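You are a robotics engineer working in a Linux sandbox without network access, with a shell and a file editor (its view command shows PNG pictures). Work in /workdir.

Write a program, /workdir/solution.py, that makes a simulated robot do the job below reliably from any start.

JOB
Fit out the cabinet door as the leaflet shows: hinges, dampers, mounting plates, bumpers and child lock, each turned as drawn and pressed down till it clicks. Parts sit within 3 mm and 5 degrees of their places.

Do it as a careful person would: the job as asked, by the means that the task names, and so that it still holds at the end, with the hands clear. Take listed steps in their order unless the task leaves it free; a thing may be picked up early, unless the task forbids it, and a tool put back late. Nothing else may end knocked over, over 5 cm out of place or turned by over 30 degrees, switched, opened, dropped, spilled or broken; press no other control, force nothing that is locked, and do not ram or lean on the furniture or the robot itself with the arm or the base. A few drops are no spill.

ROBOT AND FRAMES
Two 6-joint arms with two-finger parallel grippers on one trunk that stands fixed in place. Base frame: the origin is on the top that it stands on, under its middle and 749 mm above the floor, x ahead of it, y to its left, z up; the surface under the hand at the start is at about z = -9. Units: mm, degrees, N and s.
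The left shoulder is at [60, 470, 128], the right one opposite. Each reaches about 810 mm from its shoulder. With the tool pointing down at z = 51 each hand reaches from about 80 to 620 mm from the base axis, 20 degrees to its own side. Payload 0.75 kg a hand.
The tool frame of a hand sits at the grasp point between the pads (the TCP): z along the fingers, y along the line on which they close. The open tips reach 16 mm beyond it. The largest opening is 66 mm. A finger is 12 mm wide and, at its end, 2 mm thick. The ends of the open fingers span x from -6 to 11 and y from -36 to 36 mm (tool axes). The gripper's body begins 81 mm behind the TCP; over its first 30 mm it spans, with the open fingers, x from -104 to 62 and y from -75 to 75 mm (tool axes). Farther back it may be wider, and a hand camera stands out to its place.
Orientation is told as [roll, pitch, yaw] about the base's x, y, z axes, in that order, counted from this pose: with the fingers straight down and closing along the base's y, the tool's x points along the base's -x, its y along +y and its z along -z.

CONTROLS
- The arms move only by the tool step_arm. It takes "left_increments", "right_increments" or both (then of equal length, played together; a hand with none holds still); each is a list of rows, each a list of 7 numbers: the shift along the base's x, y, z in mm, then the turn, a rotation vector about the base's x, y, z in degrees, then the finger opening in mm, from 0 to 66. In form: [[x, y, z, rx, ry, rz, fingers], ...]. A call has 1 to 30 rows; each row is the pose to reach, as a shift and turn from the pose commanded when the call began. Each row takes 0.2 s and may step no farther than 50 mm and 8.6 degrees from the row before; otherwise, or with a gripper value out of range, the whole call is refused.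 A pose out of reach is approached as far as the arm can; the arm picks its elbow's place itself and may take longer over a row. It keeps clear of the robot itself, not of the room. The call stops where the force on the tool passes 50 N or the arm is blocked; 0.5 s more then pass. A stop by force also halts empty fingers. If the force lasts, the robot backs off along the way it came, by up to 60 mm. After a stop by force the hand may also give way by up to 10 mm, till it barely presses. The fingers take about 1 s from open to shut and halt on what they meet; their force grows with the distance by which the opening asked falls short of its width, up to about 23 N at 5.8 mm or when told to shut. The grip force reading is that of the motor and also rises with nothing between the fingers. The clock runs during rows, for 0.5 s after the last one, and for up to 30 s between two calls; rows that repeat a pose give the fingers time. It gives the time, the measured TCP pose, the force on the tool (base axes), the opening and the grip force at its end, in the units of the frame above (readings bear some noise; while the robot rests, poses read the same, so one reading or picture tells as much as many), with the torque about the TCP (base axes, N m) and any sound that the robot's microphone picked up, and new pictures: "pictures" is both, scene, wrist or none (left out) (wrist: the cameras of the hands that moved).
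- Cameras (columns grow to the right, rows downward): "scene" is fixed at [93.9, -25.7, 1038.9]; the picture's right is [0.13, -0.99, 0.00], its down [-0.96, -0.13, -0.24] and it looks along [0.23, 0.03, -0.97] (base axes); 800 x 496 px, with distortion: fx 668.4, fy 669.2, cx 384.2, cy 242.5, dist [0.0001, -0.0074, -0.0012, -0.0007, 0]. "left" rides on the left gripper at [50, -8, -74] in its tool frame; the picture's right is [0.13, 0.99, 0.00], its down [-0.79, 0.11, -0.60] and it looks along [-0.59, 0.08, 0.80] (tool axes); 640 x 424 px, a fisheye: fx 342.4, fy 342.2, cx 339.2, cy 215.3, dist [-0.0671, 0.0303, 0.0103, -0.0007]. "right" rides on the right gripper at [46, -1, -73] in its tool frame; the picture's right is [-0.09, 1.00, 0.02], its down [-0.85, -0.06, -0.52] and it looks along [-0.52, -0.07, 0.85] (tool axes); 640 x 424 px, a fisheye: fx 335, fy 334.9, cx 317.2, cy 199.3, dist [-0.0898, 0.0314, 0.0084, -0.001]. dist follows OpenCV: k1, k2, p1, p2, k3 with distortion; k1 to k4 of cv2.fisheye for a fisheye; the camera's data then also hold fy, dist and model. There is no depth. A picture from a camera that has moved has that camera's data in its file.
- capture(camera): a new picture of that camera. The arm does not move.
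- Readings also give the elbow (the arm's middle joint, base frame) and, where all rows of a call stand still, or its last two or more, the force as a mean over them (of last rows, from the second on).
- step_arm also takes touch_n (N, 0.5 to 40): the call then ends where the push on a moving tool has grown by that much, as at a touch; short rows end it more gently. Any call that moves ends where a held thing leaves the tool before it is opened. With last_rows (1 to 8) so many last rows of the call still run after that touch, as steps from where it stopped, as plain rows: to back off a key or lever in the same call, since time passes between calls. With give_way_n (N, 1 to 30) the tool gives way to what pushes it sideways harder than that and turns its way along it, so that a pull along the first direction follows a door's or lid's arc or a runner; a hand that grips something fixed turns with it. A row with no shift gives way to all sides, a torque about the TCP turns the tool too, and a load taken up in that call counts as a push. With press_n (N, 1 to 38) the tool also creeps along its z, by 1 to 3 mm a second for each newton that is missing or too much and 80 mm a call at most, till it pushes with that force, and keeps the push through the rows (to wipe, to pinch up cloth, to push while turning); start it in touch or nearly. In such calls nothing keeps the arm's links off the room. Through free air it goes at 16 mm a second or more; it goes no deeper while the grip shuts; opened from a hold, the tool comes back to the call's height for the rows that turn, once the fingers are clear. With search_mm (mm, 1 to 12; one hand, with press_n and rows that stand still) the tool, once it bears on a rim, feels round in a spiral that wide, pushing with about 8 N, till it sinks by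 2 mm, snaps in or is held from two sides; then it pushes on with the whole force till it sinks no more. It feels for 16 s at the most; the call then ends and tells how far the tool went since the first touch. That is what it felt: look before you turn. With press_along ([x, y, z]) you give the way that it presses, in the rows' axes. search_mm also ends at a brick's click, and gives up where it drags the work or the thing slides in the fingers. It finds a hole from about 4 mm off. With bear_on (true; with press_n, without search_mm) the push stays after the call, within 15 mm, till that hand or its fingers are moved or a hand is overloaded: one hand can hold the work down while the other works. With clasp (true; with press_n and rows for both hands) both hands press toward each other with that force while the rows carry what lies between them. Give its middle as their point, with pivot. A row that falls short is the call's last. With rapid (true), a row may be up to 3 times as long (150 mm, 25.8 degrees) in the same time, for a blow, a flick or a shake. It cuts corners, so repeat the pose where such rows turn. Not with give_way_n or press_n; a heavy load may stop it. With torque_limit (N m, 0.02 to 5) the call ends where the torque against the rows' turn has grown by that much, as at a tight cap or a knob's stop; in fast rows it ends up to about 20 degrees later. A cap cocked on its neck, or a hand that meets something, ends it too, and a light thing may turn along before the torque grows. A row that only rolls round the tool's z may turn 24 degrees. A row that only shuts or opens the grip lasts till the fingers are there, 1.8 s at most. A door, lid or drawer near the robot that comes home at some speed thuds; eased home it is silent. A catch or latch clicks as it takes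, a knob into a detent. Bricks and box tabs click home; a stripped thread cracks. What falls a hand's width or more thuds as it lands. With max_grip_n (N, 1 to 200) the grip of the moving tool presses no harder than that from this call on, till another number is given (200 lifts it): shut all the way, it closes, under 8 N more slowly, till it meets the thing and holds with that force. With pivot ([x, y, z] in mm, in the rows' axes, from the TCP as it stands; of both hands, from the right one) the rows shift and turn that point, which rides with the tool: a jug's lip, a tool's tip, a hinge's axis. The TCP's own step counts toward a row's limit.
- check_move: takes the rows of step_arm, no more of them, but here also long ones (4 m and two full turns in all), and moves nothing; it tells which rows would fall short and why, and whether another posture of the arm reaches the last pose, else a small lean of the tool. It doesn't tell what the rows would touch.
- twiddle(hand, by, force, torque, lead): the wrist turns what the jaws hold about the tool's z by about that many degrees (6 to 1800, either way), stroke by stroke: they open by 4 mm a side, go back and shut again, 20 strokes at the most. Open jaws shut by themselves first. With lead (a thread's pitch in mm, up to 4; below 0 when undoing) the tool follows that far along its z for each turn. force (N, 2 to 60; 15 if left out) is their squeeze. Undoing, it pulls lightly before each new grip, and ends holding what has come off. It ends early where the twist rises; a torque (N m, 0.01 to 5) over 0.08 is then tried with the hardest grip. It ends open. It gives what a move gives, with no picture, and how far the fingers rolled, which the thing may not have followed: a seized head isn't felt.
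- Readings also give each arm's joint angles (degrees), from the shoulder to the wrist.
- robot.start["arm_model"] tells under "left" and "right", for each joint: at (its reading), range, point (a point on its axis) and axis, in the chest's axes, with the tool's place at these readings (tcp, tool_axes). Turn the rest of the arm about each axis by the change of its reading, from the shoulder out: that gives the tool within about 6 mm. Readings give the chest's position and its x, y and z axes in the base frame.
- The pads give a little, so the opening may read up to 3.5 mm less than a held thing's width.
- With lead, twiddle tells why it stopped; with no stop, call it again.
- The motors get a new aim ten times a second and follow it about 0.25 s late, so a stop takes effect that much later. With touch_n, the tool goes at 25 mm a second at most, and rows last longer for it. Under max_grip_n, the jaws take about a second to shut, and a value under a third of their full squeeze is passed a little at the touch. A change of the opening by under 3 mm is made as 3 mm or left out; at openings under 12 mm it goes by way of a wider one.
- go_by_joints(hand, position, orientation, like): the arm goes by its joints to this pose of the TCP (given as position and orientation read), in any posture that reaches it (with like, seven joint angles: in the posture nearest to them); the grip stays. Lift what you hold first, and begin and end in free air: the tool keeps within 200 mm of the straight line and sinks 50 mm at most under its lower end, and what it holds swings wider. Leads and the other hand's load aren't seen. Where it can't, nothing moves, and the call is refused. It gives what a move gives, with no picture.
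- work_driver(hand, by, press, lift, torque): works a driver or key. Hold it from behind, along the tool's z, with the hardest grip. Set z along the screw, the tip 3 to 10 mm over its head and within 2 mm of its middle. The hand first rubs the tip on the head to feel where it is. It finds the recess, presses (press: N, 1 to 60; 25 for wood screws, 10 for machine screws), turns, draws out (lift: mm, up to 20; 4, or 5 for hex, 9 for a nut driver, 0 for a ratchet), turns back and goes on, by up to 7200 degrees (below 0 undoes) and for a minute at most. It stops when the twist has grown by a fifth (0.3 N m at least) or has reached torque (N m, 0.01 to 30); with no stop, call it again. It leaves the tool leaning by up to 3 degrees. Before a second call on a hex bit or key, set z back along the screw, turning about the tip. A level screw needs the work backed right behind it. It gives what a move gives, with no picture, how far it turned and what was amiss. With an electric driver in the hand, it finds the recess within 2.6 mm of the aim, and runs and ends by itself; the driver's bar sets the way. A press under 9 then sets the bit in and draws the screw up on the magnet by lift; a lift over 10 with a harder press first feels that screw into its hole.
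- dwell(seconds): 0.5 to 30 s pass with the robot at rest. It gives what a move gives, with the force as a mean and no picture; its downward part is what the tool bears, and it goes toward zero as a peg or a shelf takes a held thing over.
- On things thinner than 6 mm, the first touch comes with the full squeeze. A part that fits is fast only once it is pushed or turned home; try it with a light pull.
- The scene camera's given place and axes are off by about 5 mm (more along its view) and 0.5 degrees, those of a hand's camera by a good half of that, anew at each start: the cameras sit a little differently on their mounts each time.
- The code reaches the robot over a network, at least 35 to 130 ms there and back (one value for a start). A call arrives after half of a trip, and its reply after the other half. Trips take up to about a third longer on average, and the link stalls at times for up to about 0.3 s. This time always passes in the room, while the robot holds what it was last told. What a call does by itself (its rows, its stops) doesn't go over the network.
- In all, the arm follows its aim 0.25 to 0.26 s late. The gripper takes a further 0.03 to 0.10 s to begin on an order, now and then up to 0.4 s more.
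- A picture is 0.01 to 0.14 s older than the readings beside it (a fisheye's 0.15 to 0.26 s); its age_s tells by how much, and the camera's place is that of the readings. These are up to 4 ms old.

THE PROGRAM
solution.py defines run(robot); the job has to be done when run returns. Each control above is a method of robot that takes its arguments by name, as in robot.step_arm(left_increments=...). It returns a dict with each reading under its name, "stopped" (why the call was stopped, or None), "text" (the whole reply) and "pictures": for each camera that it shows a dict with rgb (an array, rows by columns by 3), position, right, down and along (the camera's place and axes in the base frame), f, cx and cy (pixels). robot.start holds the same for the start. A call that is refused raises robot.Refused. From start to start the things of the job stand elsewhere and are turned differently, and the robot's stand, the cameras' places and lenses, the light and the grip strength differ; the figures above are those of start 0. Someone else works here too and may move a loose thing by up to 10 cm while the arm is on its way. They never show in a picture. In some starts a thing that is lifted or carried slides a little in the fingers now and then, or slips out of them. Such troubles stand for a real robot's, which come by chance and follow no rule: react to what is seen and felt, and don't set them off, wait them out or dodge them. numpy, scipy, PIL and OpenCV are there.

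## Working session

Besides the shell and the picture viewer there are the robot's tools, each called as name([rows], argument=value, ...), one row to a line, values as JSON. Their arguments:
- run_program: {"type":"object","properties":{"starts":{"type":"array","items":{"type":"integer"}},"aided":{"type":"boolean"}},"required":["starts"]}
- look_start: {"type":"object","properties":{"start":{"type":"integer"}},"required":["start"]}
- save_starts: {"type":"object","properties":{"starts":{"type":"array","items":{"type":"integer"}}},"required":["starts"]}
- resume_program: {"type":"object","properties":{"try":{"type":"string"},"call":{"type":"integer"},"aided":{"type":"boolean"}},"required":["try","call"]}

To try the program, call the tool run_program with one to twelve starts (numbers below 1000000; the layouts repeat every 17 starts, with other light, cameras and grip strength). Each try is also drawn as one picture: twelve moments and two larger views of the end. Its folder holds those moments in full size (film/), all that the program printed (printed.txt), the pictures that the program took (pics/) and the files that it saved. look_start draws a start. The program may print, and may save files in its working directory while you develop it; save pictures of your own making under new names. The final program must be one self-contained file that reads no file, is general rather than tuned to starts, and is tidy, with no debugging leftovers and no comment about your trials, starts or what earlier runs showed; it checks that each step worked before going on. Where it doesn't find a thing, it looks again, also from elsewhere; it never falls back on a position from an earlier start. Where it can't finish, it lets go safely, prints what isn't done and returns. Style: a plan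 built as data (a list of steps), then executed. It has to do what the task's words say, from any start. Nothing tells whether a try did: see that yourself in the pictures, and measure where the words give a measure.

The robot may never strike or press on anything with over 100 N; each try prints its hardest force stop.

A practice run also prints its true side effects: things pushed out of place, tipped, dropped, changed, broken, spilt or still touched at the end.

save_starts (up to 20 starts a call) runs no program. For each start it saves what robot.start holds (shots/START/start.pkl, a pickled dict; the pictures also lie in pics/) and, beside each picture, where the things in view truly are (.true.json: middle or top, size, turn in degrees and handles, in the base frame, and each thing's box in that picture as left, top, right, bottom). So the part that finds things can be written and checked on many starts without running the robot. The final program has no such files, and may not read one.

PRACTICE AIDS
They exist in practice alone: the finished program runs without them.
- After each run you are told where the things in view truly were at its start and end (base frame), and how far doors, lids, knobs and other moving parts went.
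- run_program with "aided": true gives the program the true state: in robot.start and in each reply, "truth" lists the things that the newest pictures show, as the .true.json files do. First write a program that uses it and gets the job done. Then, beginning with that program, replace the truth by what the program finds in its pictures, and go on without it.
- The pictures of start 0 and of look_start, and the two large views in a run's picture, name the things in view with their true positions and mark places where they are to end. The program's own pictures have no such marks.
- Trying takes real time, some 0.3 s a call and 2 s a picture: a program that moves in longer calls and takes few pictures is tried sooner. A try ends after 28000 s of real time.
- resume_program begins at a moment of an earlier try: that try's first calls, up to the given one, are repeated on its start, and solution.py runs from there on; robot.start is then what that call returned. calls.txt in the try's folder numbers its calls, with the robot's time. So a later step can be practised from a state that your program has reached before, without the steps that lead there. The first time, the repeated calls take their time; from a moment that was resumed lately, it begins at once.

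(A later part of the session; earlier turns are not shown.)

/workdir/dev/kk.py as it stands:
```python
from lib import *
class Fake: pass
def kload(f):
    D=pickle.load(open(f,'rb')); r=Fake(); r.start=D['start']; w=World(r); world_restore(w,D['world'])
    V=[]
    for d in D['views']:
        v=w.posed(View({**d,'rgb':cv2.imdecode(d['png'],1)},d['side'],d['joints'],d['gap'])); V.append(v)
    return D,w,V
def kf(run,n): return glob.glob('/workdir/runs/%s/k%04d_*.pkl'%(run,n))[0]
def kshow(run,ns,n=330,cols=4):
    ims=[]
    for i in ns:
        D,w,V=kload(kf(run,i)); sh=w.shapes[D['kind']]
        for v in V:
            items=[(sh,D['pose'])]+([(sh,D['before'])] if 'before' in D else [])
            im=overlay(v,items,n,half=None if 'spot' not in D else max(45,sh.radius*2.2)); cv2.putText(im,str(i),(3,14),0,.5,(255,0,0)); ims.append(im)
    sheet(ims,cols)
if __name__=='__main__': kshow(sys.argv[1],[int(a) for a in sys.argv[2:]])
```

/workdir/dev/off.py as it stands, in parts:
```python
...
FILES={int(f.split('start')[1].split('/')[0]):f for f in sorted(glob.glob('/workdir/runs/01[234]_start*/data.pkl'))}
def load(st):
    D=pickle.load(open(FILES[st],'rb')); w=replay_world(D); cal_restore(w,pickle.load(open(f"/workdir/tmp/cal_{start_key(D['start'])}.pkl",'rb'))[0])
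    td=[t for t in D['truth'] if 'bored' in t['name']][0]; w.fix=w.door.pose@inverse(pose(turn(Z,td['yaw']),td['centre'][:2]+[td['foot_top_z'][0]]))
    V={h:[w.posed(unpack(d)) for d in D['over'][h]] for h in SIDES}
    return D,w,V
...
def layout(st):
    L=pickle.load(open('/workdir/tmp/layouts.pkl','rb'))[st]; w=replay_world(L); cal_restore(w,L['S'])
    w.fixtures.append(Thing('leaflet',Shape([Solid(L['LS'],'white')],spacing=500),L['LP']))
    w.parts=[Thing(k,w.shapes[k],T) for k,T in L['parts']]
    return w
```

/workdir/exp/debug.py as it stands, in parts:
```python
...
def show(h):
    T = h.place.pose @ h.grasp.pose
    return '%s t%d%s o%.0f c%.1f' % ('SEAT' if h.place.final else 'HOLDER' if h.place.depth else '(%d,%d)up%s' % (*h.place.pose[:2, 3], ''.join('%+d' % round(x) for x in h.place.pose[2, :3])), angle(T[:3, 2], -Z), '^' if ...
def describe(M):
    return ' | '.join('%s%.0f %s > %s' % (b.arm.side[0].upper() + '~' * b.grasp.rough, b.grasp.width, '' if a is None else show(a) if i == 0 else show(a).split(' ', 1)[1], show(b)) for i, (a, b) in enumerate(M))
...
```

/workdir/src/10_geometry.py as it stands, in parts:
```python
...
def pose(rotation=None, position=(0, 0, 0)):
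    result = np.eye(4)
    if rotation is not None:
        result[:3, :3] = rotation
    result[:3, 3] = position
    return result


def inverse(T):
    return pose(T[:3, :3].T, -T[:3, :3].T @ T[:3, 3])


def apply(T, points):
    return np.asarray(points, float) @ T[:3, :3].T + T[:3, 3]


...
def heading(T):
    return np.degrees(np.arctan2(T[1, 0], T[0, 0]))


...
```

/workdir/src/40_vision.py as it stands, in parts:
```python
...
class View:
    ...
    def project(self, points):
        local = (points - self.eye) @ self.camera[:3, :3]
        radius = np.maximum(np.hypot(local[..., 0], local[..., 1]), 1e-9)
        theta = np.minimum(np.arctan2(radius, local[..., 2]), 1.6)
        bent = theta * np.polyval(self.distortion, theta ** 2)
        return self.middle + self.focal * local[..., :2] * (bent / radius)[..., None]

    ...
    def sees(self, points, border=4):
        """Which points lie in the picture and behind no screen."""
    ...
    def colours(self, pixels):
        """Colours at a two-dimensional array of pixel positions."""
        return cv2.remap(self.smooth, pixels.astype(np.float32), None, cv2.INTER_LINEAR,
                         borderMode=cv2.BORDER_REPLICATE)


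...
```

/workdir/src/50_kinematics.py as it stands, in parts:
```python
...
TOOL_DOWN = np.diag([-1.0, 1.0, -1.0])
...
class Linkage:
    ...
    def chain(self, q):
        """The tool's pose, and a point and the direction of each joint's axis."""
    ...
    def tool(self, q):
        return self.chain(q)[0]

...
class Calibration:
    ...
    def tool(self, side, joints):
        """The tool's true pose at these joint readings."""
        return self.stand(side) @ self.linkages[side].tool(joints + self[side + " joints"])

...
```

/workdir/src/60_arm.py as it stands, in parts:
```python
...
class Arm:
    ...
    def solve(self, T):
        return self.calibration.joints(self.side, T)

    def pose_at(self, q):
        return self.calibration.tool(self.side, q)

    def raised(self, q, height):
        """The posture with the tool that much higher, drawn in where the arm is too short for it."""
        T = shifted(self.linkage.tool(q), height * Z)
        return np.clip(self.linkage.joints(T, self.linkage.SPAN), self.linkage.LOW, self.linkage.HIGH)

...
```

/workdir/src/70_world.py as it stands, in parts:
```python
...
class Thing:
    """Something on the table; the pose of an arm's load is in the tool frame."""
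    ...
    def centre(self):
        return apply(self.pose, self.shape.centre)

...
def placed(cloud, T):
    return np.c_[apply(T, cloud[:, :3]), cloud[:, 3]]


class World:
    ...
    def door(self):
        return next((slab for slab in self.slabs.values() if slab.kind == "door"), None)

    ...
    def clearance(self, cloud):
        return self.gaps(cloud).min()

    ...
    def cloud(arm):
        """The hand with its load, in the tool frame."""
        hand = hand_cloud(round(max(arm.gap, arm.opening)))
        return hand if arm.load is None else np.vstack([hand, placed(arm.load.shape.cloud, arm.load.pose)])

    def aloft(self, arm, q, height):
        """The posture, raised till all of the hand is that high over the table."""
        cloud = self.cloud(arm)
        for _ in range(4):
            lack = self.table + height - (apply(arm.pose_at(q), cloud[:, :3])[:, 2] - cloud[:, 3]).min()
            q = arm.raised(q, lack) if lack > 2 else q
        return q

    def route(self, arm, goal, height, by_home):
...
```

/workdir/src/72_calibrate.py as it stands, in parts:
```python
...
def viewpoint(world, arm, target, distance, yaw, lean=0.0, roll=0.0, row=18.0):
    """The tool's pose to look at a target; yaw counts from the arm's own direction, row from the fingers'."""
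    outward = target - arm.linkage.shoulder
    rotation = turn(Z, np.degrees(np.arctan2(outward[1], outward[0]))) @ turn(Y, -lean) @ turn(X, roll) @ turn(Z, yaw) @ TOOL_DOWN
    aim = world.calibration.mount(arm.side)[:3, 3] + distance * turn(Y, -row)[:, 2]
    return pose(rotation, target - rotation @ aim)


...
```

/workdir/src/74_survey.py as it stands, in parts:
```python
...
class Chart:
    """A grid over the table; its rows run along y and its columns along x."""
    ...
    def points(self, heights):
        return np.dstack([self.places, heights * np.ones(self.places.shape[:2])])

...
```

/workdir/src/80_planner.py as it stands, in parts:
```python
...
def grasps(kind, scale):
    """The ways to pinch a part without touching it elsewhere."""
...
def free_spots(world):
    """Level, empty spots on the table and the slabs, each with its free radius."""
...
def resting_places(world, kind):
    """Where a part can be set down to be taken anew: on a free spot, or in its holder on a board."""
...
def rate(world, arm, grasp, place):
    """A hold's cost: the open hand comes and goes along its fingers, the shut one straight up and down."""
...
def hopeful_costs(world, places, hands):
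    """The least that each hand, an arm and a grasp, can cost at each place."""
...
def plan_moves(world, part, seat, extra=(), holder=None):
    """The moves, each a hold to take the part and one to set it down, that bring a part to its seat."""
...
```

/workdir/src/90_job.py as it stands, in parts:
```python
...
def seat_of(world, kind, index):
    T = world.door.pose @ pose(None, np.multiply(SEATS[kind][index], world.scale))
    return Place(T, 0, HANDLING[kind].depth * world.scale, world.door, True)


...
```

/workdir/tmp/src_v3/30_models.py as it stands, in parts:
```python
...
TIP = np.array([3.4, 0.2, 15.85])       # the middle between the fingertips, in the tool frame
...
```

```bash
cd /workdir && ./lg 023_start163 1,30 200; n=$(./lg 023_start153 | grep -n "first mounting" | cut -d: -f1); ./lg 023_start153 "$n,\$" 190
```

```text
 0 0 ===== find the door and its parts 
 76 48 TROUBLE the right arm has no free way 
 154 94 TROUBLE the right arm has no free way 
 232 141 TROUBLE the right arm has no free way 
 312 189 TROUBLE the right arm has no free way 
 391 236 TROUBLE the right arm has no free way 
 470 285 TROUBLE the right arm has no free way 
 545 331 TROUBLE the right arm has no free way 
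 622 379 TROUBLE the right arm has no free way 
 698 427 TROUBLE the right arm has no free way 
 774 474 TROUBLE the right arm has no free way 
1060 699 ===== fit the first mounting plate 
1087 714 examine [341 372 43.] plate 4 1 0.53/64/92 up [0 0 1.] off [0.1 -0.4 0.3 -0.3 0 -0.2] 
1087 714 plan L8 (346,367)up+0+0+1 t10^ o7 c0.2 > SEAT t9^ o7 c0.3 
1094 720 pick 0.61/20 [-0.1 0.1 0 -0.2 0.1 -0.2] 
1102 727 at [-0.3 -0.3 0.4 0 0.2 0.4] [0.8 -0.9 3 ] 
1103 728 shut [0.3 -0.3 1 0.1 0.2 0.4] [2.3 -2.1 4.7] gap 7.1/7.7 
1108 732 load 0.71/19 [0 0 -0.9 0.6 0.1 0.3] gap 7.1 {still 0.64/15}
1108 732 release L8 > SEAT t10^ o7 c0.3 
1113 733 TROUBLE the left arm stopped: stopped in row 13 (left hand): the held thing left the tool; the commanded pose is now the measured one 
1117 737 TROUBLE the plate has slipped out of the left hand 
1214 817 lacking [] 
1244 830 examine [305 314 23.] plate 4 1 0.61/84/100 up [0.3 -1 0 ] off [0.2 -0.6 -0.2 -1.1 0 0.7] 
1244 830 plan L11 (327,329)up+0-1+0 t51v o7 c2.1 > SEAT t39^ o7 c0.9 
1257 837 pick 0.58/18 [0.8 -0.3 0 0.2 -0.4 0.4] 
1265 844 at [-0.3 -0.2 -0.8 -0.2 0 -0.2] [1.4 -5.2 -2.5] 
1267 845 shut [-0.1 0.3 -0.5 -0.1 0.1 -0.2] [1.1 -4.9 -0.2] gap 10.4/11.2 
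1270 848 load 0.62/20 [-0.2 0.2 -0.1 -0.1 0.7 -0.5] gap 10.4 {still 0.55/15}
1270 848 release L11 > SEAT t40^ o7 c1.0 
1281 852 load 0.58/17 gap 10.4 
1289 860 gauge [0.1 -2.7 -0.8] sight -0.99 [-0.1 -1.4 5.4] 
1297 868 tap [0 0.] [-0.5 0.2 -4.1] [0 -0.1 0 ] [1 0.1 3.9] 
1306 875 down [-0.1 0 3.5] [-1.2 1.1 14.5] clicks 0 {2:31.4(-0.9,-0.7) 2:20.9(-0.5,-0.2) 2:11.7(-0.2,-0.0) 2:4.0(-0.3,0.8) 6:3.9(-0.3,1.3) 10:3.7(-0.3,1.5) 14:3.5(0.1,1.3)}
1329 890 examine [464 156 67.] plate 4 1 0.52/47/71 up [0 0 1.] off [0.4 -0.1 -2.1 -0.8 -0.5 0.4] 
1355 907 press left tilt 0 [-1.3 -0.2 0.2] [-5.1 4.1 27.8] clicks 1 {2:2.0 6:1.6 10:1.6 14:1.5 18:1.4 22:1.3(-0.0,0.2) 26:1.1(-0.0,0.5) <heard: snap> 30:0.2(-0.5,0.4)}
1360 909 ===== fit the second mounting plate 
1389 925 examine [378 -256 43.] plate 4 1 0.57/82/104 up [0 0 1.] off [-0.1 0.5 0.4 0.3 0.1 -0.1] 
1389 925 plan R8 (385,-256)up+0+0+1 t19^ o7 c0.3 > SEAT t20^ o7 c0.6 
1401 932 pick 0.63/22 [-0.4 0 0 -0.1 1 0.3] 
1409 939 at [-1.1 0.3 1.6 0 0 -0.2] [0.3 0.8 2.8] {m7}
1410 940 shut [-1 0.3 1.8 0 0.1 -0.2] [-1.1 -0.9 2.6] gap 9.7/7.7 
1414 943 load 0.54/15 [0.5 0.6 0.1 -0.5 2.7 4.4] gap 9.5 {still 0.28/-5}
1414 943 release R11 > SEAT t22^ o7 c0.4 
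1424 947 load 0.65/16 [2.3 0.3 -5.3 0.3 -2.7 -3 ] gap 7.3 
1424 947 TROUBLE the plate has slid in the fingers 
1425 949 load 0.67/17 gap 7.3 {still 0.67/17}
1425 949 release R11 > SEAT t20^ o7 c1.4 
1429 952 TROUBLE the plate has slipped out of the right hand 
1540 1040 lacking [] {<heard: thud> r 0.63/269}
1572 1055 examine [187 -517 2.] plate 4 1 0.56/95/117 up [0 1 -0.] off [-1.1 -1.4 0.2 -2 0.8 -2 ] 
1572 1055 plan R~9 (162,-505)up+0+1+0 t29^ o7 c3.5 > (426,-465)up+0+0+1 t61v o7 c5.8 | R11 t20^ o7 c0.4 > SEAT t20^ o7 c0.7 
1590 1063 pick 0.55/24 [0 0.1 0 0.1 0.4 -0.2] 
1597 1070 at [0.2 0.5 -0.4 0.1 -0.1 -0.2] [1.5 0.6 3 ] 
1599 1071 shut [0.4 2.3 -0.6 -0.3 -0.1 -0.1] [2.4 0.1 3.4] gap 0.0/8.8 
1602 1073 TROUBLE the fingers missed the plate 
1747 1176 examine [362 -268 22.] plate 4 2 0.00/0/0 up [0 0 1.] 
1774 1189 examine [352 -560 -3.] plate 4 2 0.00/0/0 up [0 0 1.] 
1813 1203 examine [28 66 -3.] plate 4 2 0.00/0/0 up [0 0 1.] 
1840 1216 examine [308 303 22.] plate 4 2 0.00/0/0 up [0 0 1.] 
1866 1229 examine [391 337 22.] plate 4 2 0.00/0/0 up [0 0 1.] 
1898 1243 examine [366 -186 22.] plate 4 2 0.00/0/0 up [0 0 1.] 
1924 1255 examine [439 -239 22.] plate 4 2 0.00/0/0 up [0 0 1.] 
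1960 1269 examine [452 0 19.] plate 4 2 0.00/0/0 up [0 0 1.] 
1960 1269 lacking ['plate'] 
2105 1360 examine [436 -560 -3.] plate 4 2 0.00/0/0 up [0 0 1.] 
2140 1374 examine [528 436 -3.] plate 4 2 0.00/0/0 up [0 0 1.] 
2173 1387 examine [326 -560 -3.] plate 4 2 0.00/0/0 up [0 0 1.] 
2200 1399 examine [394 -30 14.] plate 4 2 0.00/0/0 up [0 0 1.] 
2229 1411 examine [500 -560 -3.] plate 4 2 0.00/0/0 up [0 0 1.] 
2256 1424 examine [408 -130 -3.] plate 4 2 0.00/0/0 up [0 0 1.] 
2293 1438 examine [446 182 19.] plate 4 2 0.00/0/0 up [0 0 1.] 
2319 1451 examine [420 226 -3.] plate 4 2 0.00/0/0 up [0 0 1.] 
2319 1451 lacking ['plate'] 
2479 1555 examine [196 -508 -3.] plate 4 1 0.58/90/108 up [0 1 -0.] 
2479 1555 lacking [] 
2497 1567 examine [186 -519 2.] plate 4 1 0.55/92/115 up [0 1 -0.] off [-0.3 -1.1 0.3 -1.8 0.4 -0.7] 
2497 1567 plan R~9 (159,-510)up+0+1+0 t29^ o7 c3.7 > (429,-466)up+0+0+1 t61v o7 c5.5 | R11 t20^ o7 c0.4 > SEAT t20^ o7 c0.7 
2512 1574 pick 0.60/36 [0 -0.1 0 0.2 -0.1 0.1] 
2519 1581 at [0.1 0 0.3 0.1 0.1 0 ] [2.2 0 2.9] 
2520 1582 shut [0.2 -0.3 1.1 0 0.1 -0.3] [3.7 -0.7 3.4] gap 8.2/9.2 
2524 1585 load 0.74/53 [0.6 0 -0.8 -5.3 1.7 -5 ] gap 7.5 {still 0.38/5}
2524 1585 TROUBLE the plate has slid in the fingers 
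2525 1587 load 0.73/52 gap 7.5 {still 0.73/52}
2525 1587 TROUBLE there is no place for the plate 
2528 1589 load 0.70/49 [-0.1 0 0 -0.2 1 -0.2] gap 7.5 {still 0.69/47}
2528 1589 TROUBLE there is no place for the plate 
2530 1591 load 0.71/49 gap 7.5 {still 0.71/49}
2530 1591 TROUBLE there is no place for the plate 
2532 1593 load 0.73/52 [0 -0.1 0.1 -0.1 0.5 -0.1] gap 7.5 {still 0.70/48}
2532 1593 TROUBLE there is no place for the plate 
```

View /workdir/runs/023_start163/film.png

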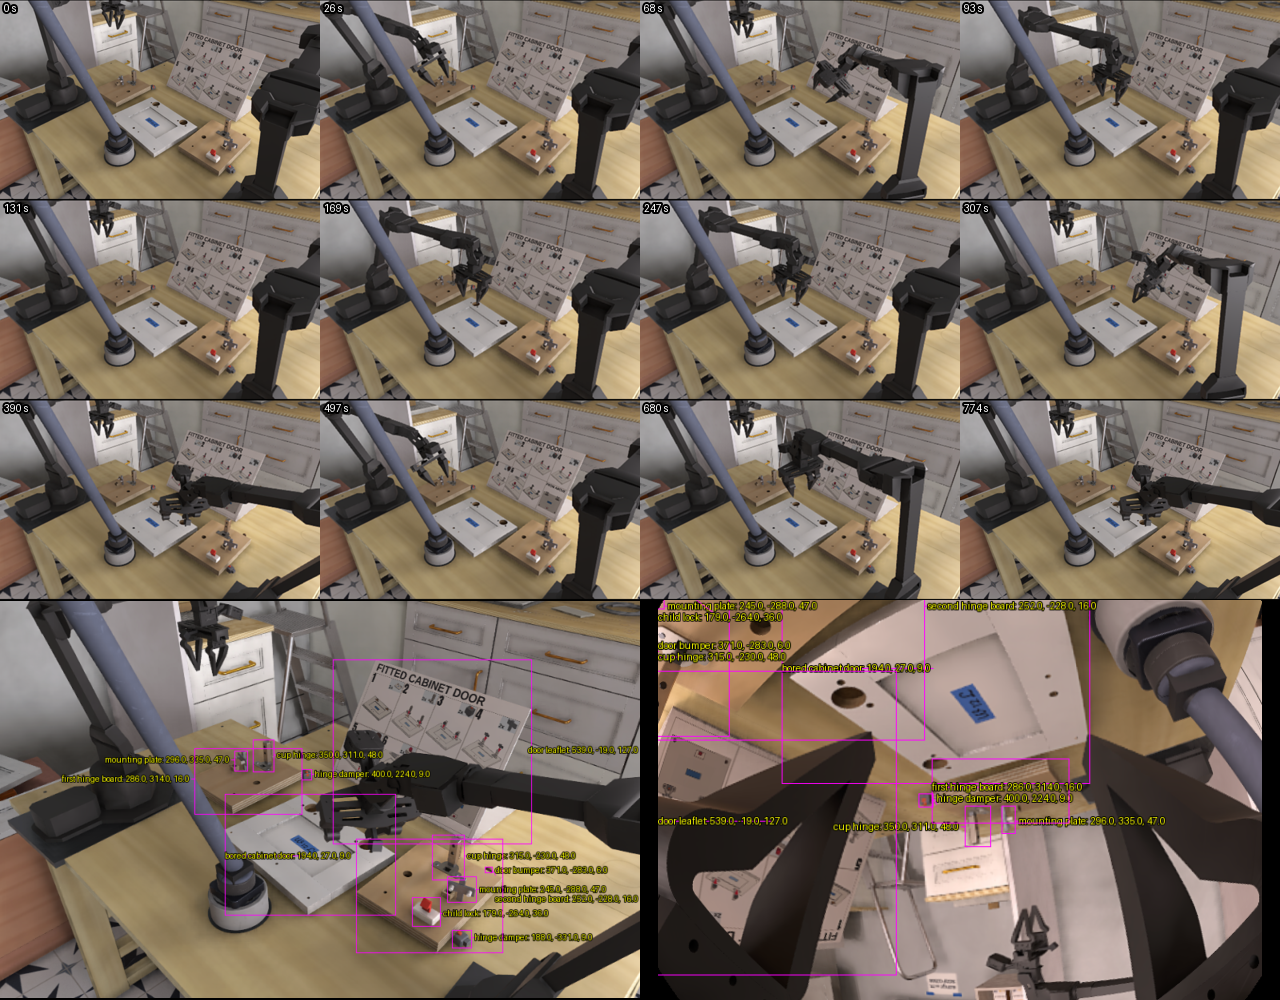

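```bash
cd /workdir && cat dev/dry.py; cat dev/g2.py; cat dev/lib.py | head -60
```

```text
from kk import *
class Dry:
    """perfect kinematic robot that checks row sizes"""
    def __init__(s,w): s.w=w; s.start=w.robot.start; s.bad=0
    def step_arm(s,**kw):
        (k,rows),=kw.items(); side=k.split('_')[0]; a=[a for a in s.w.arms if a.side==side][0]
        R=np.array([[0]*7]+rows); d=np.linalg.norm(np.diff(R[:,:3],axis=0),axis=1); r=Rotation.from_rotvec(np.radians(R[:,3:6])); g=np.degrees((r[1:]*r[:-1].inv()).magnitude()); e=np.linalg.norm(np.diff(R[:,3:6],axis=0),axis=1)
        if d.max()>50 or g.max()>8.6: print('BAD row',d.argmax()+1,d.max(),g.argmax()+1,g.max(),a.joints); s.bad+=1
        elif e.max()>8.6: print('rotvec diff',e.argmax()+1,e.max().round(1))
        T=pose(r[-1].as_matrix()@a.aim[:3,:3],a.aim[:3,3]+R[-1,:3]); q=a.linkage.joints(T); T=a.linkage.tool(q-a.lead(q,a.ways))
        return {**a.reply,side+'_position':T[:3,3],side+'_orientation':Rotation.from_matrix(T[:3,:3]@TOOL_DOWN).as_euler('xyz',degrees=True),'text':'','stopped':None,side+'_finger_gap':rows[-1][6]}
def dry(w):
    d=Dry(w); w.robot=d
    for a in w.arms: a.robot=d
    w.look=lambda arm:arm.joints
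    return d
if __name__=='__main__':
    D,w,V=kload(kf('019_start134',844)); dry(w)
    for s in (0,1,2):
        w.surveys=s
        for a in w.arms:
            print(s,a.side,np.array(overflight(w,a))[-4:].round().tolist())
from off import *
from multiprocessing import Pool
def job(st):
    w=layout(st); out=['L%d'%(st%17)]
    for kind,seats in SEATS.items():
        for i in range(len(seats)):
            p=choose_part(w,kind,i); seat=seat_of(w,kind,i); t0=time.time()
            with w.without(p):
                M=plan_moves(w,p,seat); hard=not M or M[0][0].cost>4
                if hard: M=plan_moves(w,p,seat,rough_grasps(w,p))
            if hard or len(M)>3 or max(h.cost for m in M for h in m)>4: out.append('   %s %.0fs %s'%(kind,time.time()-t0,describe(M) if M else 'NO PLAN'))
            p.pose=seat.pose; p.clicked=True
            h=plan_press(w,p,seat)
            if h.cost>4: out.append('   press %s %s'%(kind,show(h)))
    return '\n'.join(out)
if __name__=='__main__':
    with Pool() as p: print('\n'.join(p.map(job,[int(a) for a in sys.argv[1:]] or list(FILES),1)))
import glob, pickle, json, time, sys
for _f in sorted(glob.glob('/workdir/src/*.py')) + ['/workdir/exp/debug.py']:
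    exec(compile(open(_f).read(), _f, 'exec'))
from vw import sheet
np.set_printoptions(precision=2, suppress=True, linewidth=170)
def snap(run, i): return pickle.load(open(f'/workdir/runs/{run}/snap{i:03d}.pkl', 'rb'))
def campose(c): 
    return pose(Rotation.from_matrix(np.array([c['right'], c['down'], c['along']]).T).as_matrix(), c['position'])
def ortho(v, T, x, y, res=2):
    U, V = np.meshgrid(np.arange(x[0], x[1], 1 / res), np.arange(y[1], y[0], -1 / res))
    uv = v.project(apply(T, np.stack([U, V, 0 * U], -1))).astype(np.float32)
    return cv2.remap(v.rgb, uv, None, cv2.INTER_CUBIC)
def overlay(v, items, n=400, around=None, half=None, gamma=.7):
    P = []
    for sh, T in items:
        idx, pts, c = sh.outline(apply(inverse(T), v.eye)); W = apply(T, pts); P.append(v.project(W[v.sees(W)]))
    if around is None:
        A = v.project(apply(items[0][1], items[0][0].corners))
        around = (A.min(0) + A.max(0)) / 2; half = half or (A.max(0) - A.min(0)).max() * .62
    k = n / (2 * half); M = np.array([[k, 0, n / 2 - k * around[0]], [0, k, n / 2 - k * around[1]]])
    im = cv2.warpAffine(v.rgb, M, (n, n), flags=cv2.INTER_CUBIC); im = (255 * (im / 255.) ** gamma).astype(np.uint8)
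    for p, col in zip(P, [(0, 255, 0), (0, 200, 255), (255, 255, 0), (255, 0, 255)] * 9):
        for q in p @ M[:, :2].T + M[:, 2]: cv2.circle(im, tuple(int(a) for a in (q * 16).round()), 8, col, -1, cv2.LINE_AA, 4)
    return im
def full(v, items, n=640): return overlay(v, items, n, (320, 212), 320)[int(n * 108 / 640):int(n * 532 / 640)]
def toolpose(st, h): return pose(Rotation.from_euler('xyz', st[h + '_orientation'], degrees=True).as_matrix() @ np.diag([-1., 1, -1]), st[h + '_position'])
def grid(im, x, y, res, step=10):
    for a in range(int(np.ceil(x[0] / step)) * step, x[1], step): cv2.line(im, (int((a - x[0]) * res), 0), (int((a - x[0]) * res), 9999), (0, 255, 0) if a == 0 else (90, 140, 90), 1)
    for a in range(int(np.ceil(y[0] / step)) * step, y[1], step): cv2.line(im, (0, int((y[1] - a) * res)), (9999, int((y[1] - a) * res)), (0, 255, 0) if a == 0 else (90, 140, 90), 1)
    return im
```

```bash
cd /workdir && cat dev/off.py; cat dev/g3.py; cd dev; export OMP_NUM_THREADS=1 OPENBLAS_NUM_THREADS=1; cat > r1.py <<'E'
from off import *
for st in FILES:
    w=layout(st); print(st%17, w.door.centre.round(), round(heading(w.door.pose)), [s.centre[:2].round() for s in w.slabs.values()][1:])
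E
python3 r1.py
```

```text
from lib import *
exec(open('/workdir/exp/common.py').read())
np.set_printoptions(precision=2, suppress=True, linewidth=170)
class Fake: pass
def replay_world(D):
    r=Fake(); r.start=D['start']; w=World(r); w.travel=lambda *a,**k:None
    return w
def replay_cal(D):
    w=replay_world(D); V={}
    for a in w.arms:
        it=iter(D['cal'][a.side]); w.look=lambda arm:w.posed(unpack(next(it)))
        V[a.side]=calibrate(w,a)
    return w,V
def report(w,D):
    c=w.calibration; E=np.array([c._error(x)@x.information@c._error(x) for x in c.sightings]); t=[t for t in D['truth'] if 'bored' in t['name']][0]
    print(E.round().astype(int),'scale %.4f/%.4f'%(c['scale'][0],sum(t['size'][:2])/530),'table',c['table'],t['foot_top_z'][0],c[w.name_of(w.door)]-(t['centre'][:2]+[t['yaw']]))
FILES={int(f.split('start')[1].split('/')[0]):f for f in sorted(glob.glob('/workdir/runs/01[234]_start*/data.pkl'))}
def load(st):
    D=pickle.load(open(FILES[st],'rb')); w=replay_world(D); cal_restore(w,pickle.load(open(f"/workdir/tmp/cal_{start_key(D['start'])}.pkl",'rb'))[0])
    td=[t for t in D['truth'] if 'bored' in t['name']][0]; w.fix=w.door.pose@inverse(pose(turn(Z,td['yaw']),td['centre'][:2]+[td['foot_top_z'][0]]))
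    V={h:[w.posed(unpack(d)) for d in D['over'][h]] for h in SIDES}
    return D,w,V
def load2(st):
    D=pickle.load(open(FILES[st],'rb')); w=replay_world(D); S,LP,LS=pickle.load(open(f"/workdir/tmp/cal2_{st}.pkl",'rb')); cal_restore(w,S)
    w.fixtures.append(Thing('leaflet',Shape([Solid(LS,'white')],spacing=500),LP))
    td=[t for t in D['truth'] if 'bored' in t['name']][0]
    A=[np.array(td['centre'][:2])]; B=[w.door.pose[:2,3]]
    for t in D['truth']:
        if 'board' in t['name']: A.append(np.array(t['centre'][:2])); B.append(min((s.pose[:2,3] for s in w.slabs.values()),key=lambda p:np.linalg.norm(p-A[-1])))
    A=np.array(A)@[1,1j];B=np.array(B)@[1,1j]; r=((B-B.mean())*(A-A.mean()).conj()).sum(); r/=abs(r); d=B.mean()-r*A.mean()
    w.fix=pose(turn(Z,np.degrees(np.angle(r))),(d.real,d.imag,w.table-td['foot_top_z'][0]))
    return D,w,[w.posed(unpack(d)) for h in SIDES for d in D['over'][h]]
def layout(st):
    L=pickle.load(open('/workdir/tmp/layouts.pkl','rb'))[st]; w=replay_world(L); cal_restore(w,L['S'])
    w.fixtures.append(Thing('leaflet',Shape([Solid(L['LS'],'white')],spacing=500),L['LP']))
    w.parts=[Thing(k,w.shapes[k],T) for k,T in L['parts']]
    return w
from off import *
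from multiprocessing import Pool
def job(a):
    seed,kind,up=a; rng=np.random.default_rng(seed); st=rng.choice(list(FILES)); w=layout(st); sh=w.shapes[kind]
    for k,seats in SEATS.items():
        if k==kind: break
        for i in range(len(seats)):
            p=choose_part(w,k,i); p.pose=seat_of(w,k,i).pose; p.clicked=True
    i=rng.integers(COUNTS[kind]); p=choose_part(w,kind,i); seat=seat_of(w,kind,i); t0=time.time()
    with w.without(p):
        while True:
            xy=rng.uniform((170,-430),(480,430)); R=turn(Z,rng.uniform(0,360))@resting(up)
            T=pose(R,np.r_[xy,w.floor(xy)-(sh.corners@R[2]).min()])
            if -.5<w.clearance(placed(sh.cloud,T))<.5 and np.linalg.norm(w.nearest_arm(T[:3,3]).linkage.shoulder[:2]-xy)<600: break
        p.pose=T; M=plan_moves(w,p,seat); hard=not M or M[0][0].cost>4
        if hard: M=plan_moves(w,p,seat,rough_grasps(w,p))
    worst=max([h.cost for m in M for h in m]+[0]); tilt=max([angle(h.tool[:3,2],-Z) for m in M for h in m]+[0])
    return 'L%d %s %s %.0fs n%d c%.1f t%.0f '%(st%17,kind,np.round(up,1),time.time()-t0,len(M),worst,tilt)+('NO PLAN %s seed %d'%(xy.round(),seed) if not M else describe(M) if worst>5 or len(M)>4 else '')
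if __name__=='__main__':
    J=[(k,u) for k in RESTS for u in RESTS[k]]*2
    with Pool() as p: R=p.map(job,[(int(sys.argv[1])+i,*j) for i,j in enumerate(J)],1)
    n=len(R)//2
    for a,b in zip(R[:n],R[n:]): print(a,'  ||',b.split(']',1)[1])
7 [347.  50.   2.] -85 [array([312., 308.]), array([ 378., -231.])]
0 [344.  56.   3.] -87 [array([325., 352.]), array([ 371., -238.])]
1 [327.  46.   5.] 173 [array([296., 340.]), array([ 309., -200.])]
2 [274. -41.   2.] 85 [array([315., 257.]), array([ 288., -301.])]
3 [314.  40.   5.] -4 [array([325., 305.]), array([ 289., -231.])]
4 [313.  13.   5.] -88 [array([267., 267.]), array([ 306., -282.])]
5 [382.  37.   6.] -91 [array([403., 351.]), array([ 359., -237.])]
6 [359.  89.   5.] -81 [array([346., 354.]), array([ 398., -194.])]
8 [380.  71.   5.] -179 [array([331., 368.]), array([ 346., -229.])]
9 [331.  40.   3.] -83 [array([317., 332.]), array([ 354., -231.])]
10 [191.  25.  11.] -97 [array([ 250., -230.]), array([281., 312.])]
11 [293.  25.   3.] -92 [array([314., 314.]), array([ 283., -246.])]
12 [397.  63.   6.] -82 [array([ 360., -223.]), array([287., 343.])]
13 [392. 103.  10.] -79 [array([ 406., -171.]), array([329., 372.])]
14 [290.  44.  10.] -9 [array([ 281., -239.]), array([351., 315.])]
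15 [343.  21.   4.] -86 [array([309., 283.]), array([ 348., -240.])]
16 [329.  81.  13.] 180 [array([307., 329.]), array([ 286., -221.])]
```

```bash
cd /workdir/dev; export OMP_NUM_THREADS=1 OPENBLAS_NUM_THREADS=1; cat > r2.py <<'E'
from off import *
def kin(w):
    for a in w.arms:
        def follow(P,mm=40,learn=False,a=a):
            T=a.linkage.tool(P[-1]); a.reply={**a.reply,a.side+'_position':T[:3,3],a.side+'_orientation':Rotation.from_matrix(T[:3,:3]@TOOL_DOWN).as_euler('xyz',degrees=True),a.side+'_finger_gap':a.opening}
        a.follow=follow
if __name__=='__main__':
    st=[s for s in FILES if s%17==10][0]; w=layout(st); kin(w); w.parts=[]; w.fixtures.pop()
    stances = [(300, 0, 10, 0), (250, 80, 0, 0), (270, 100, 30, 20), (230, 20, 25, 30),
               (340, -20, 35, 0), (230, -30, 20, -30), (270, -110, 30, -15), (250, -75, 0, 0)]
    for arm in w.arms:
        for stance in stances:
            for ahead in range(0, 120, 10):
                q = arm.solve(viewpoint(w, arm, w.door.pose[:3,3] + ahead * X, *stance))
                q = w.aloft(arm, arm.raised(q, 0), w.CRUISE + 15)
                c=w.clearance(placed(w.cloud(arm), arm.pose_at(q)))
                if c>= 25: break
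            R=[]
            for h,b in ((122,0),(182,0),(122,1)):
                up,ac,dn=w.route(arm,q,h,b); R.append(min(w.clearance(placed(w.cloud(arm),arm.pose_at(p))) for p in ac))
            print(arm.side,stance,ahead,q.round(),round(c),np.round(R),arm.linkage.chain(q)[1][3].round()); arm.follow([q])
E
python3 r2.py
```

```text
left (300, 0, 10, 0) 0 [74. -0. 97. -3. 71.  5.] 25 [25. 25. 25.] [159. 128. 395.]
left (250, 80, 0, 0) 0 [78. 19. 77. -3. 82. 89.] 25 [25. 25. 25.] [157.  28. 359.]
left (270, 100, 30, 20) 0 [ 89.  -3. 113. -40.  57. 156.] 25 [25. 25. 25.] [ 66. 143. 330.]
left (230, 20, 25, 30) 0 [ 89.   4. 106. -43.  67.  75.] 25 [25. 25. 25.] [ 66. 106. 318.]
left (340, -20, 35, 0) 0 [ 67. -34. 138.   4.  40. -25.] 25 [25. 25. 25.] [126. 311. 340.]
left (230, -30, 20, -30) 0 [ 48.  10.  97.  34.  72. -68.] 25 [25. 25. 25.] [329. 175. 323.]
left (270, -110, 30, -15) 0 [  53.   -5.  114.   29.   51. -145.] 25 [25. 25. 25.] [253. 215. 334.]
left (250, -75, 0, 0) 0 [ 72.  22.  73.  -3.  83. -72.] 25 [25. 25. 25.] [202.  26. 360.]
right (300, 0, 10, 0) 0 [72.  6. 88.  4. 76. -2.] 25 [25. 25. 25.] [178. -98. 401.]
right (250, 80, 0, 0) 0 [ 70.  33.  52.   4.  95. -85.] 25 [25. 25. 25.] [238.  13. 369.]
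right (270, 100, 30, 20) 0 [  48.    8.   99.   40.   61. -146.] 25 [25. 25. 25.] [ 320. -183.  334.]
right (230, 20, 25, 30) 0 [ 46.  13.  94.  44.  71. -67.] 25 [25. 25. 25.] [ 345. -172.  321.]
right (340, -20, 35, 0) 0 [ 77. -28. 134.   0.  39.  24.] 25 [25. 25. 25.] [ 104. -274.  336.]
right (230, -30, 20, -30) 110 [ 86.  21.  81. -33.  76.  66.] -4 [-4. -4. -4.] [ 95. -14. 326.]
right (270, -110, 30, -15) 80 [ 86.   7.  99. -27.  55. 148.] 25 [-4. -4.  1.] [ 84. -85. 337.]
right (250, -75, 0, 0) 0 [77. 28. 61.  4. 91. 77.] 25 [25. 25. 25.] [170.  13. 369.]
```

```bash
cd /workdir/dev; export OMP_NUM_THREADS=1 OPENBLAS_NUM_THREADS=1; cat > r3.py <<'E'
from kk import *
D,w,V=kload(kf('023_start153',1587)); arm=w.arms[1]; seat=seat_of(w,'plate',1)
print([(s[:2].round(),round(r)) for s,r in free_spots(w)])
P=resting_places(w,'plate'); g=replace(arm.grasp,pose=inverse(arm.load.pose)); print(g.pose)
c=hopeful_costs(w,P,[(arm,g)])[:,0]
for i in np.argsort(c)[:6]: print(c[i],show(rate(w,arm,g,P[i])))
p=Thing('plate',w.shapes['plate'],P[np.argmin(c)].pose); M=plan_moves(w,p,seat); print(describe(M))
print([(round(g.width),g.pose[:3,2].round(1),round(apply(g.pose,TIP)[2])) for g in grasps('plate',w.scale) if g.pose[1,2]<-.3])
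kshow('023_start153',[1055,1063,1585,925,932,943,947],300,5)
E
python3 r3.py
```

```text
[(array([344.,  56.]), 60), (array([168.,  44.]), 55), (array([162., 140.]), 56), (array([172., -52.]), 56), (array([ 194., -148.]), 55), (array([164., 236.]), 56), (array([492., 310.]), 56), (array([268., 366.]), 55), (array([504., 450.]), 56), (array([ 378., -390.]), 55), (array([ 278., -390.]), 56), (array([ 474., -390.]), 56), (array([ 330., -472.]), 70), (array([ 426., -472.]), 70), (array([412., 486.]), 54), (array([ 236., -486.]), 56)]
[[  0.8    0.57   0.17 -21.51]
 [  0.37  -0.25  -0.89  26.87]
 [ -0.47   0.78  -0.42  41.09]
 [  0.     0.     0.     1.  ]]
2.48582867364942 (391,-413)up+0+1+0 t26^ o7 c2.5
2.4887448411209796 (412,-448)up+0+1+0 t26^ o7 c2.5
2.492259904341088 (330,-499)up+0+1+0 t26^ o7 c2.5
2.492639582801416 (354,-376)up+0+1+0 t26^ o7 c2.5
2.493390363424794 (439,-495)up+0+1+0 t26^ o7 c2.5
2.4974892780455327 (460,-366)up+0+1+0 t26^ o7 c2.5

[(11, array([ 0. , -0.3, -0.9]), 47), (11, array([ 0. , -0.3, -0.9]), 47), (11, array([ 0. , -0.3,  0.9]), 16), (11, array([ 0. , -0.5,  0.9]), 16), (11, array([ 0. , -0.6,  0.8]), 15), (11, array([ 0. , -0.8,  0.6]), 15), (11, array([ 0. , -0.9,  0.5]), 15), (11, array([ 0. , -0.9,  0.3]), 15), (11, array([ 0. , -1. ,  0.2]), 15), (11, array([ 0. , -0.3,  0.9]), 16), (11, array([ 0. , -0.5,  0.9]), 16), (11, array([ 0. , -0.6,  0.8]), 15), (11, array([ 0. , -0.8,  0.6]), 15), (11, array([ 0. , -0.9,  0.5]), 15), (11, array([ 0. , -0.9,  0.3]), 15), (11, array([ 0. , -1. ,  0.2]), 15), (11, array([ 0., -1.,  0.]), 15)]
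```

View /workdir/tmp/m.png

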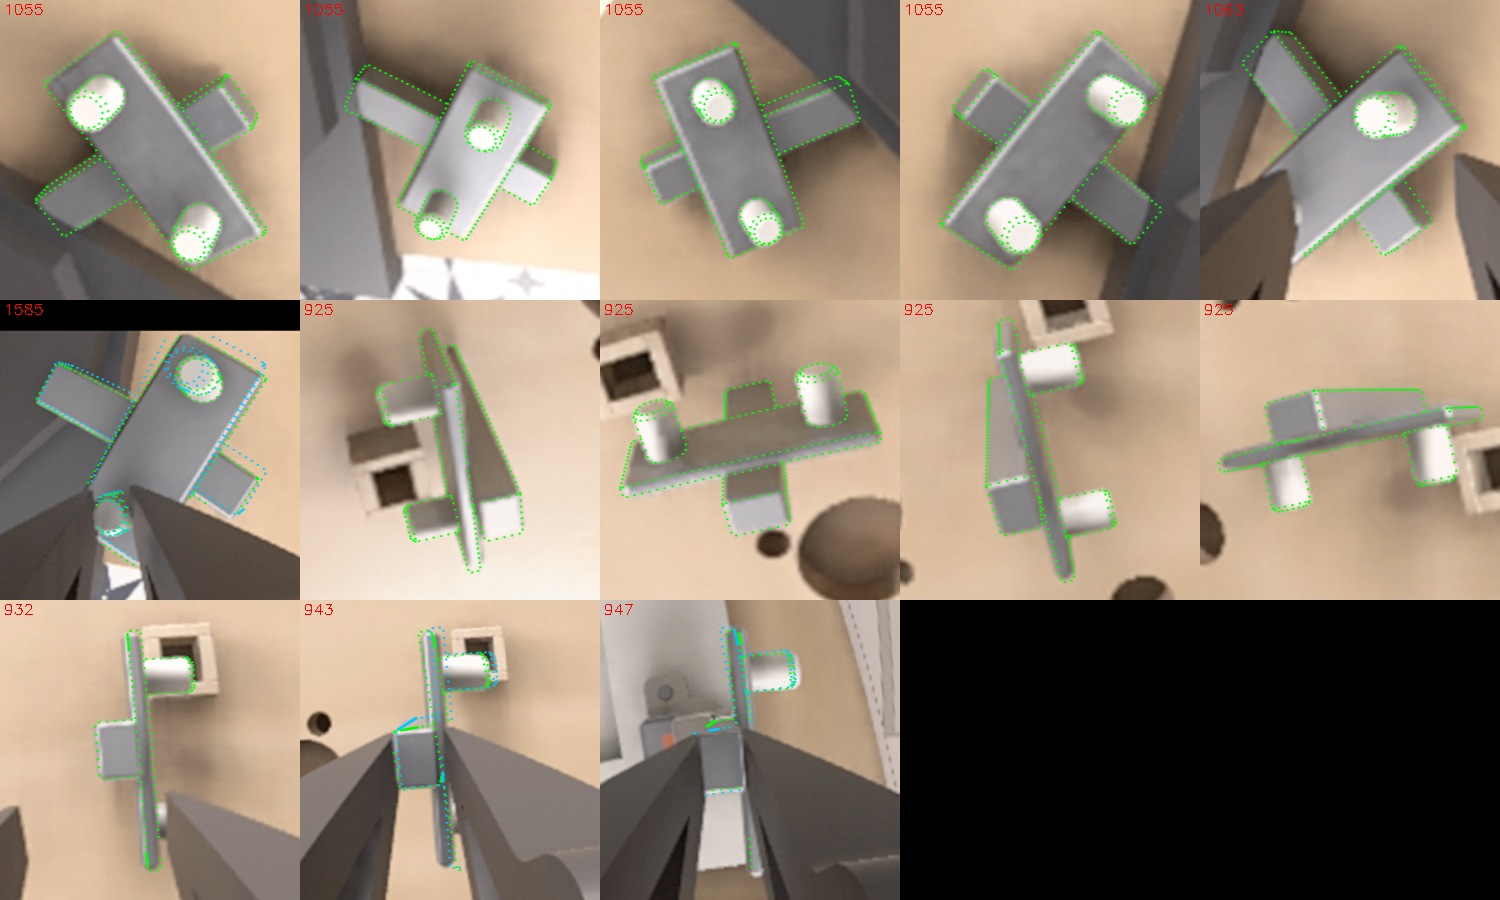

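```bash
cd /workdir/dev; export OMP_NUM_THREADS=1 OPENBLAS_NUM_THREADS=1; cat > r4.py <<'E'
from kk import *
ims=[]
for f in [sorted(glob.glob('/workdir/runs/023_start%d/k*_survey.pkl'%s))[-1] for s in (153,156,157,158,159,162,166)]:
    D,w,V=kload(f); ch=Chart((0,-640),(700,640)); P=ch.points(w.table); tot=0;cnt=1e-6
    for v in V:
        s=v.sees(P.reshape(-1,3)).reshape(*P.shape[:2],1)*(250/np.linalg.norm(P-v.eye,axis=2,keepdims=True))**12
        tot=tot+s*v.colours(v.project(P)); cnt=cnt+s
    im=(tot/cnt).clip(0,255).astype(np.uint8)
    for y in (-560,-540,540,560): im[int((y+640)/2),::4]=(255,0,0)
    ims.append(im)
cv2.imwrite('/workdir/tmp/m.png',cv2.resize(np.hstack(ims)[...,::-1],None,fx=.75,fy=.75,interpolation=cv2.INTER_AREA))
E
python3 r4.py
```

```text
(no output)
```

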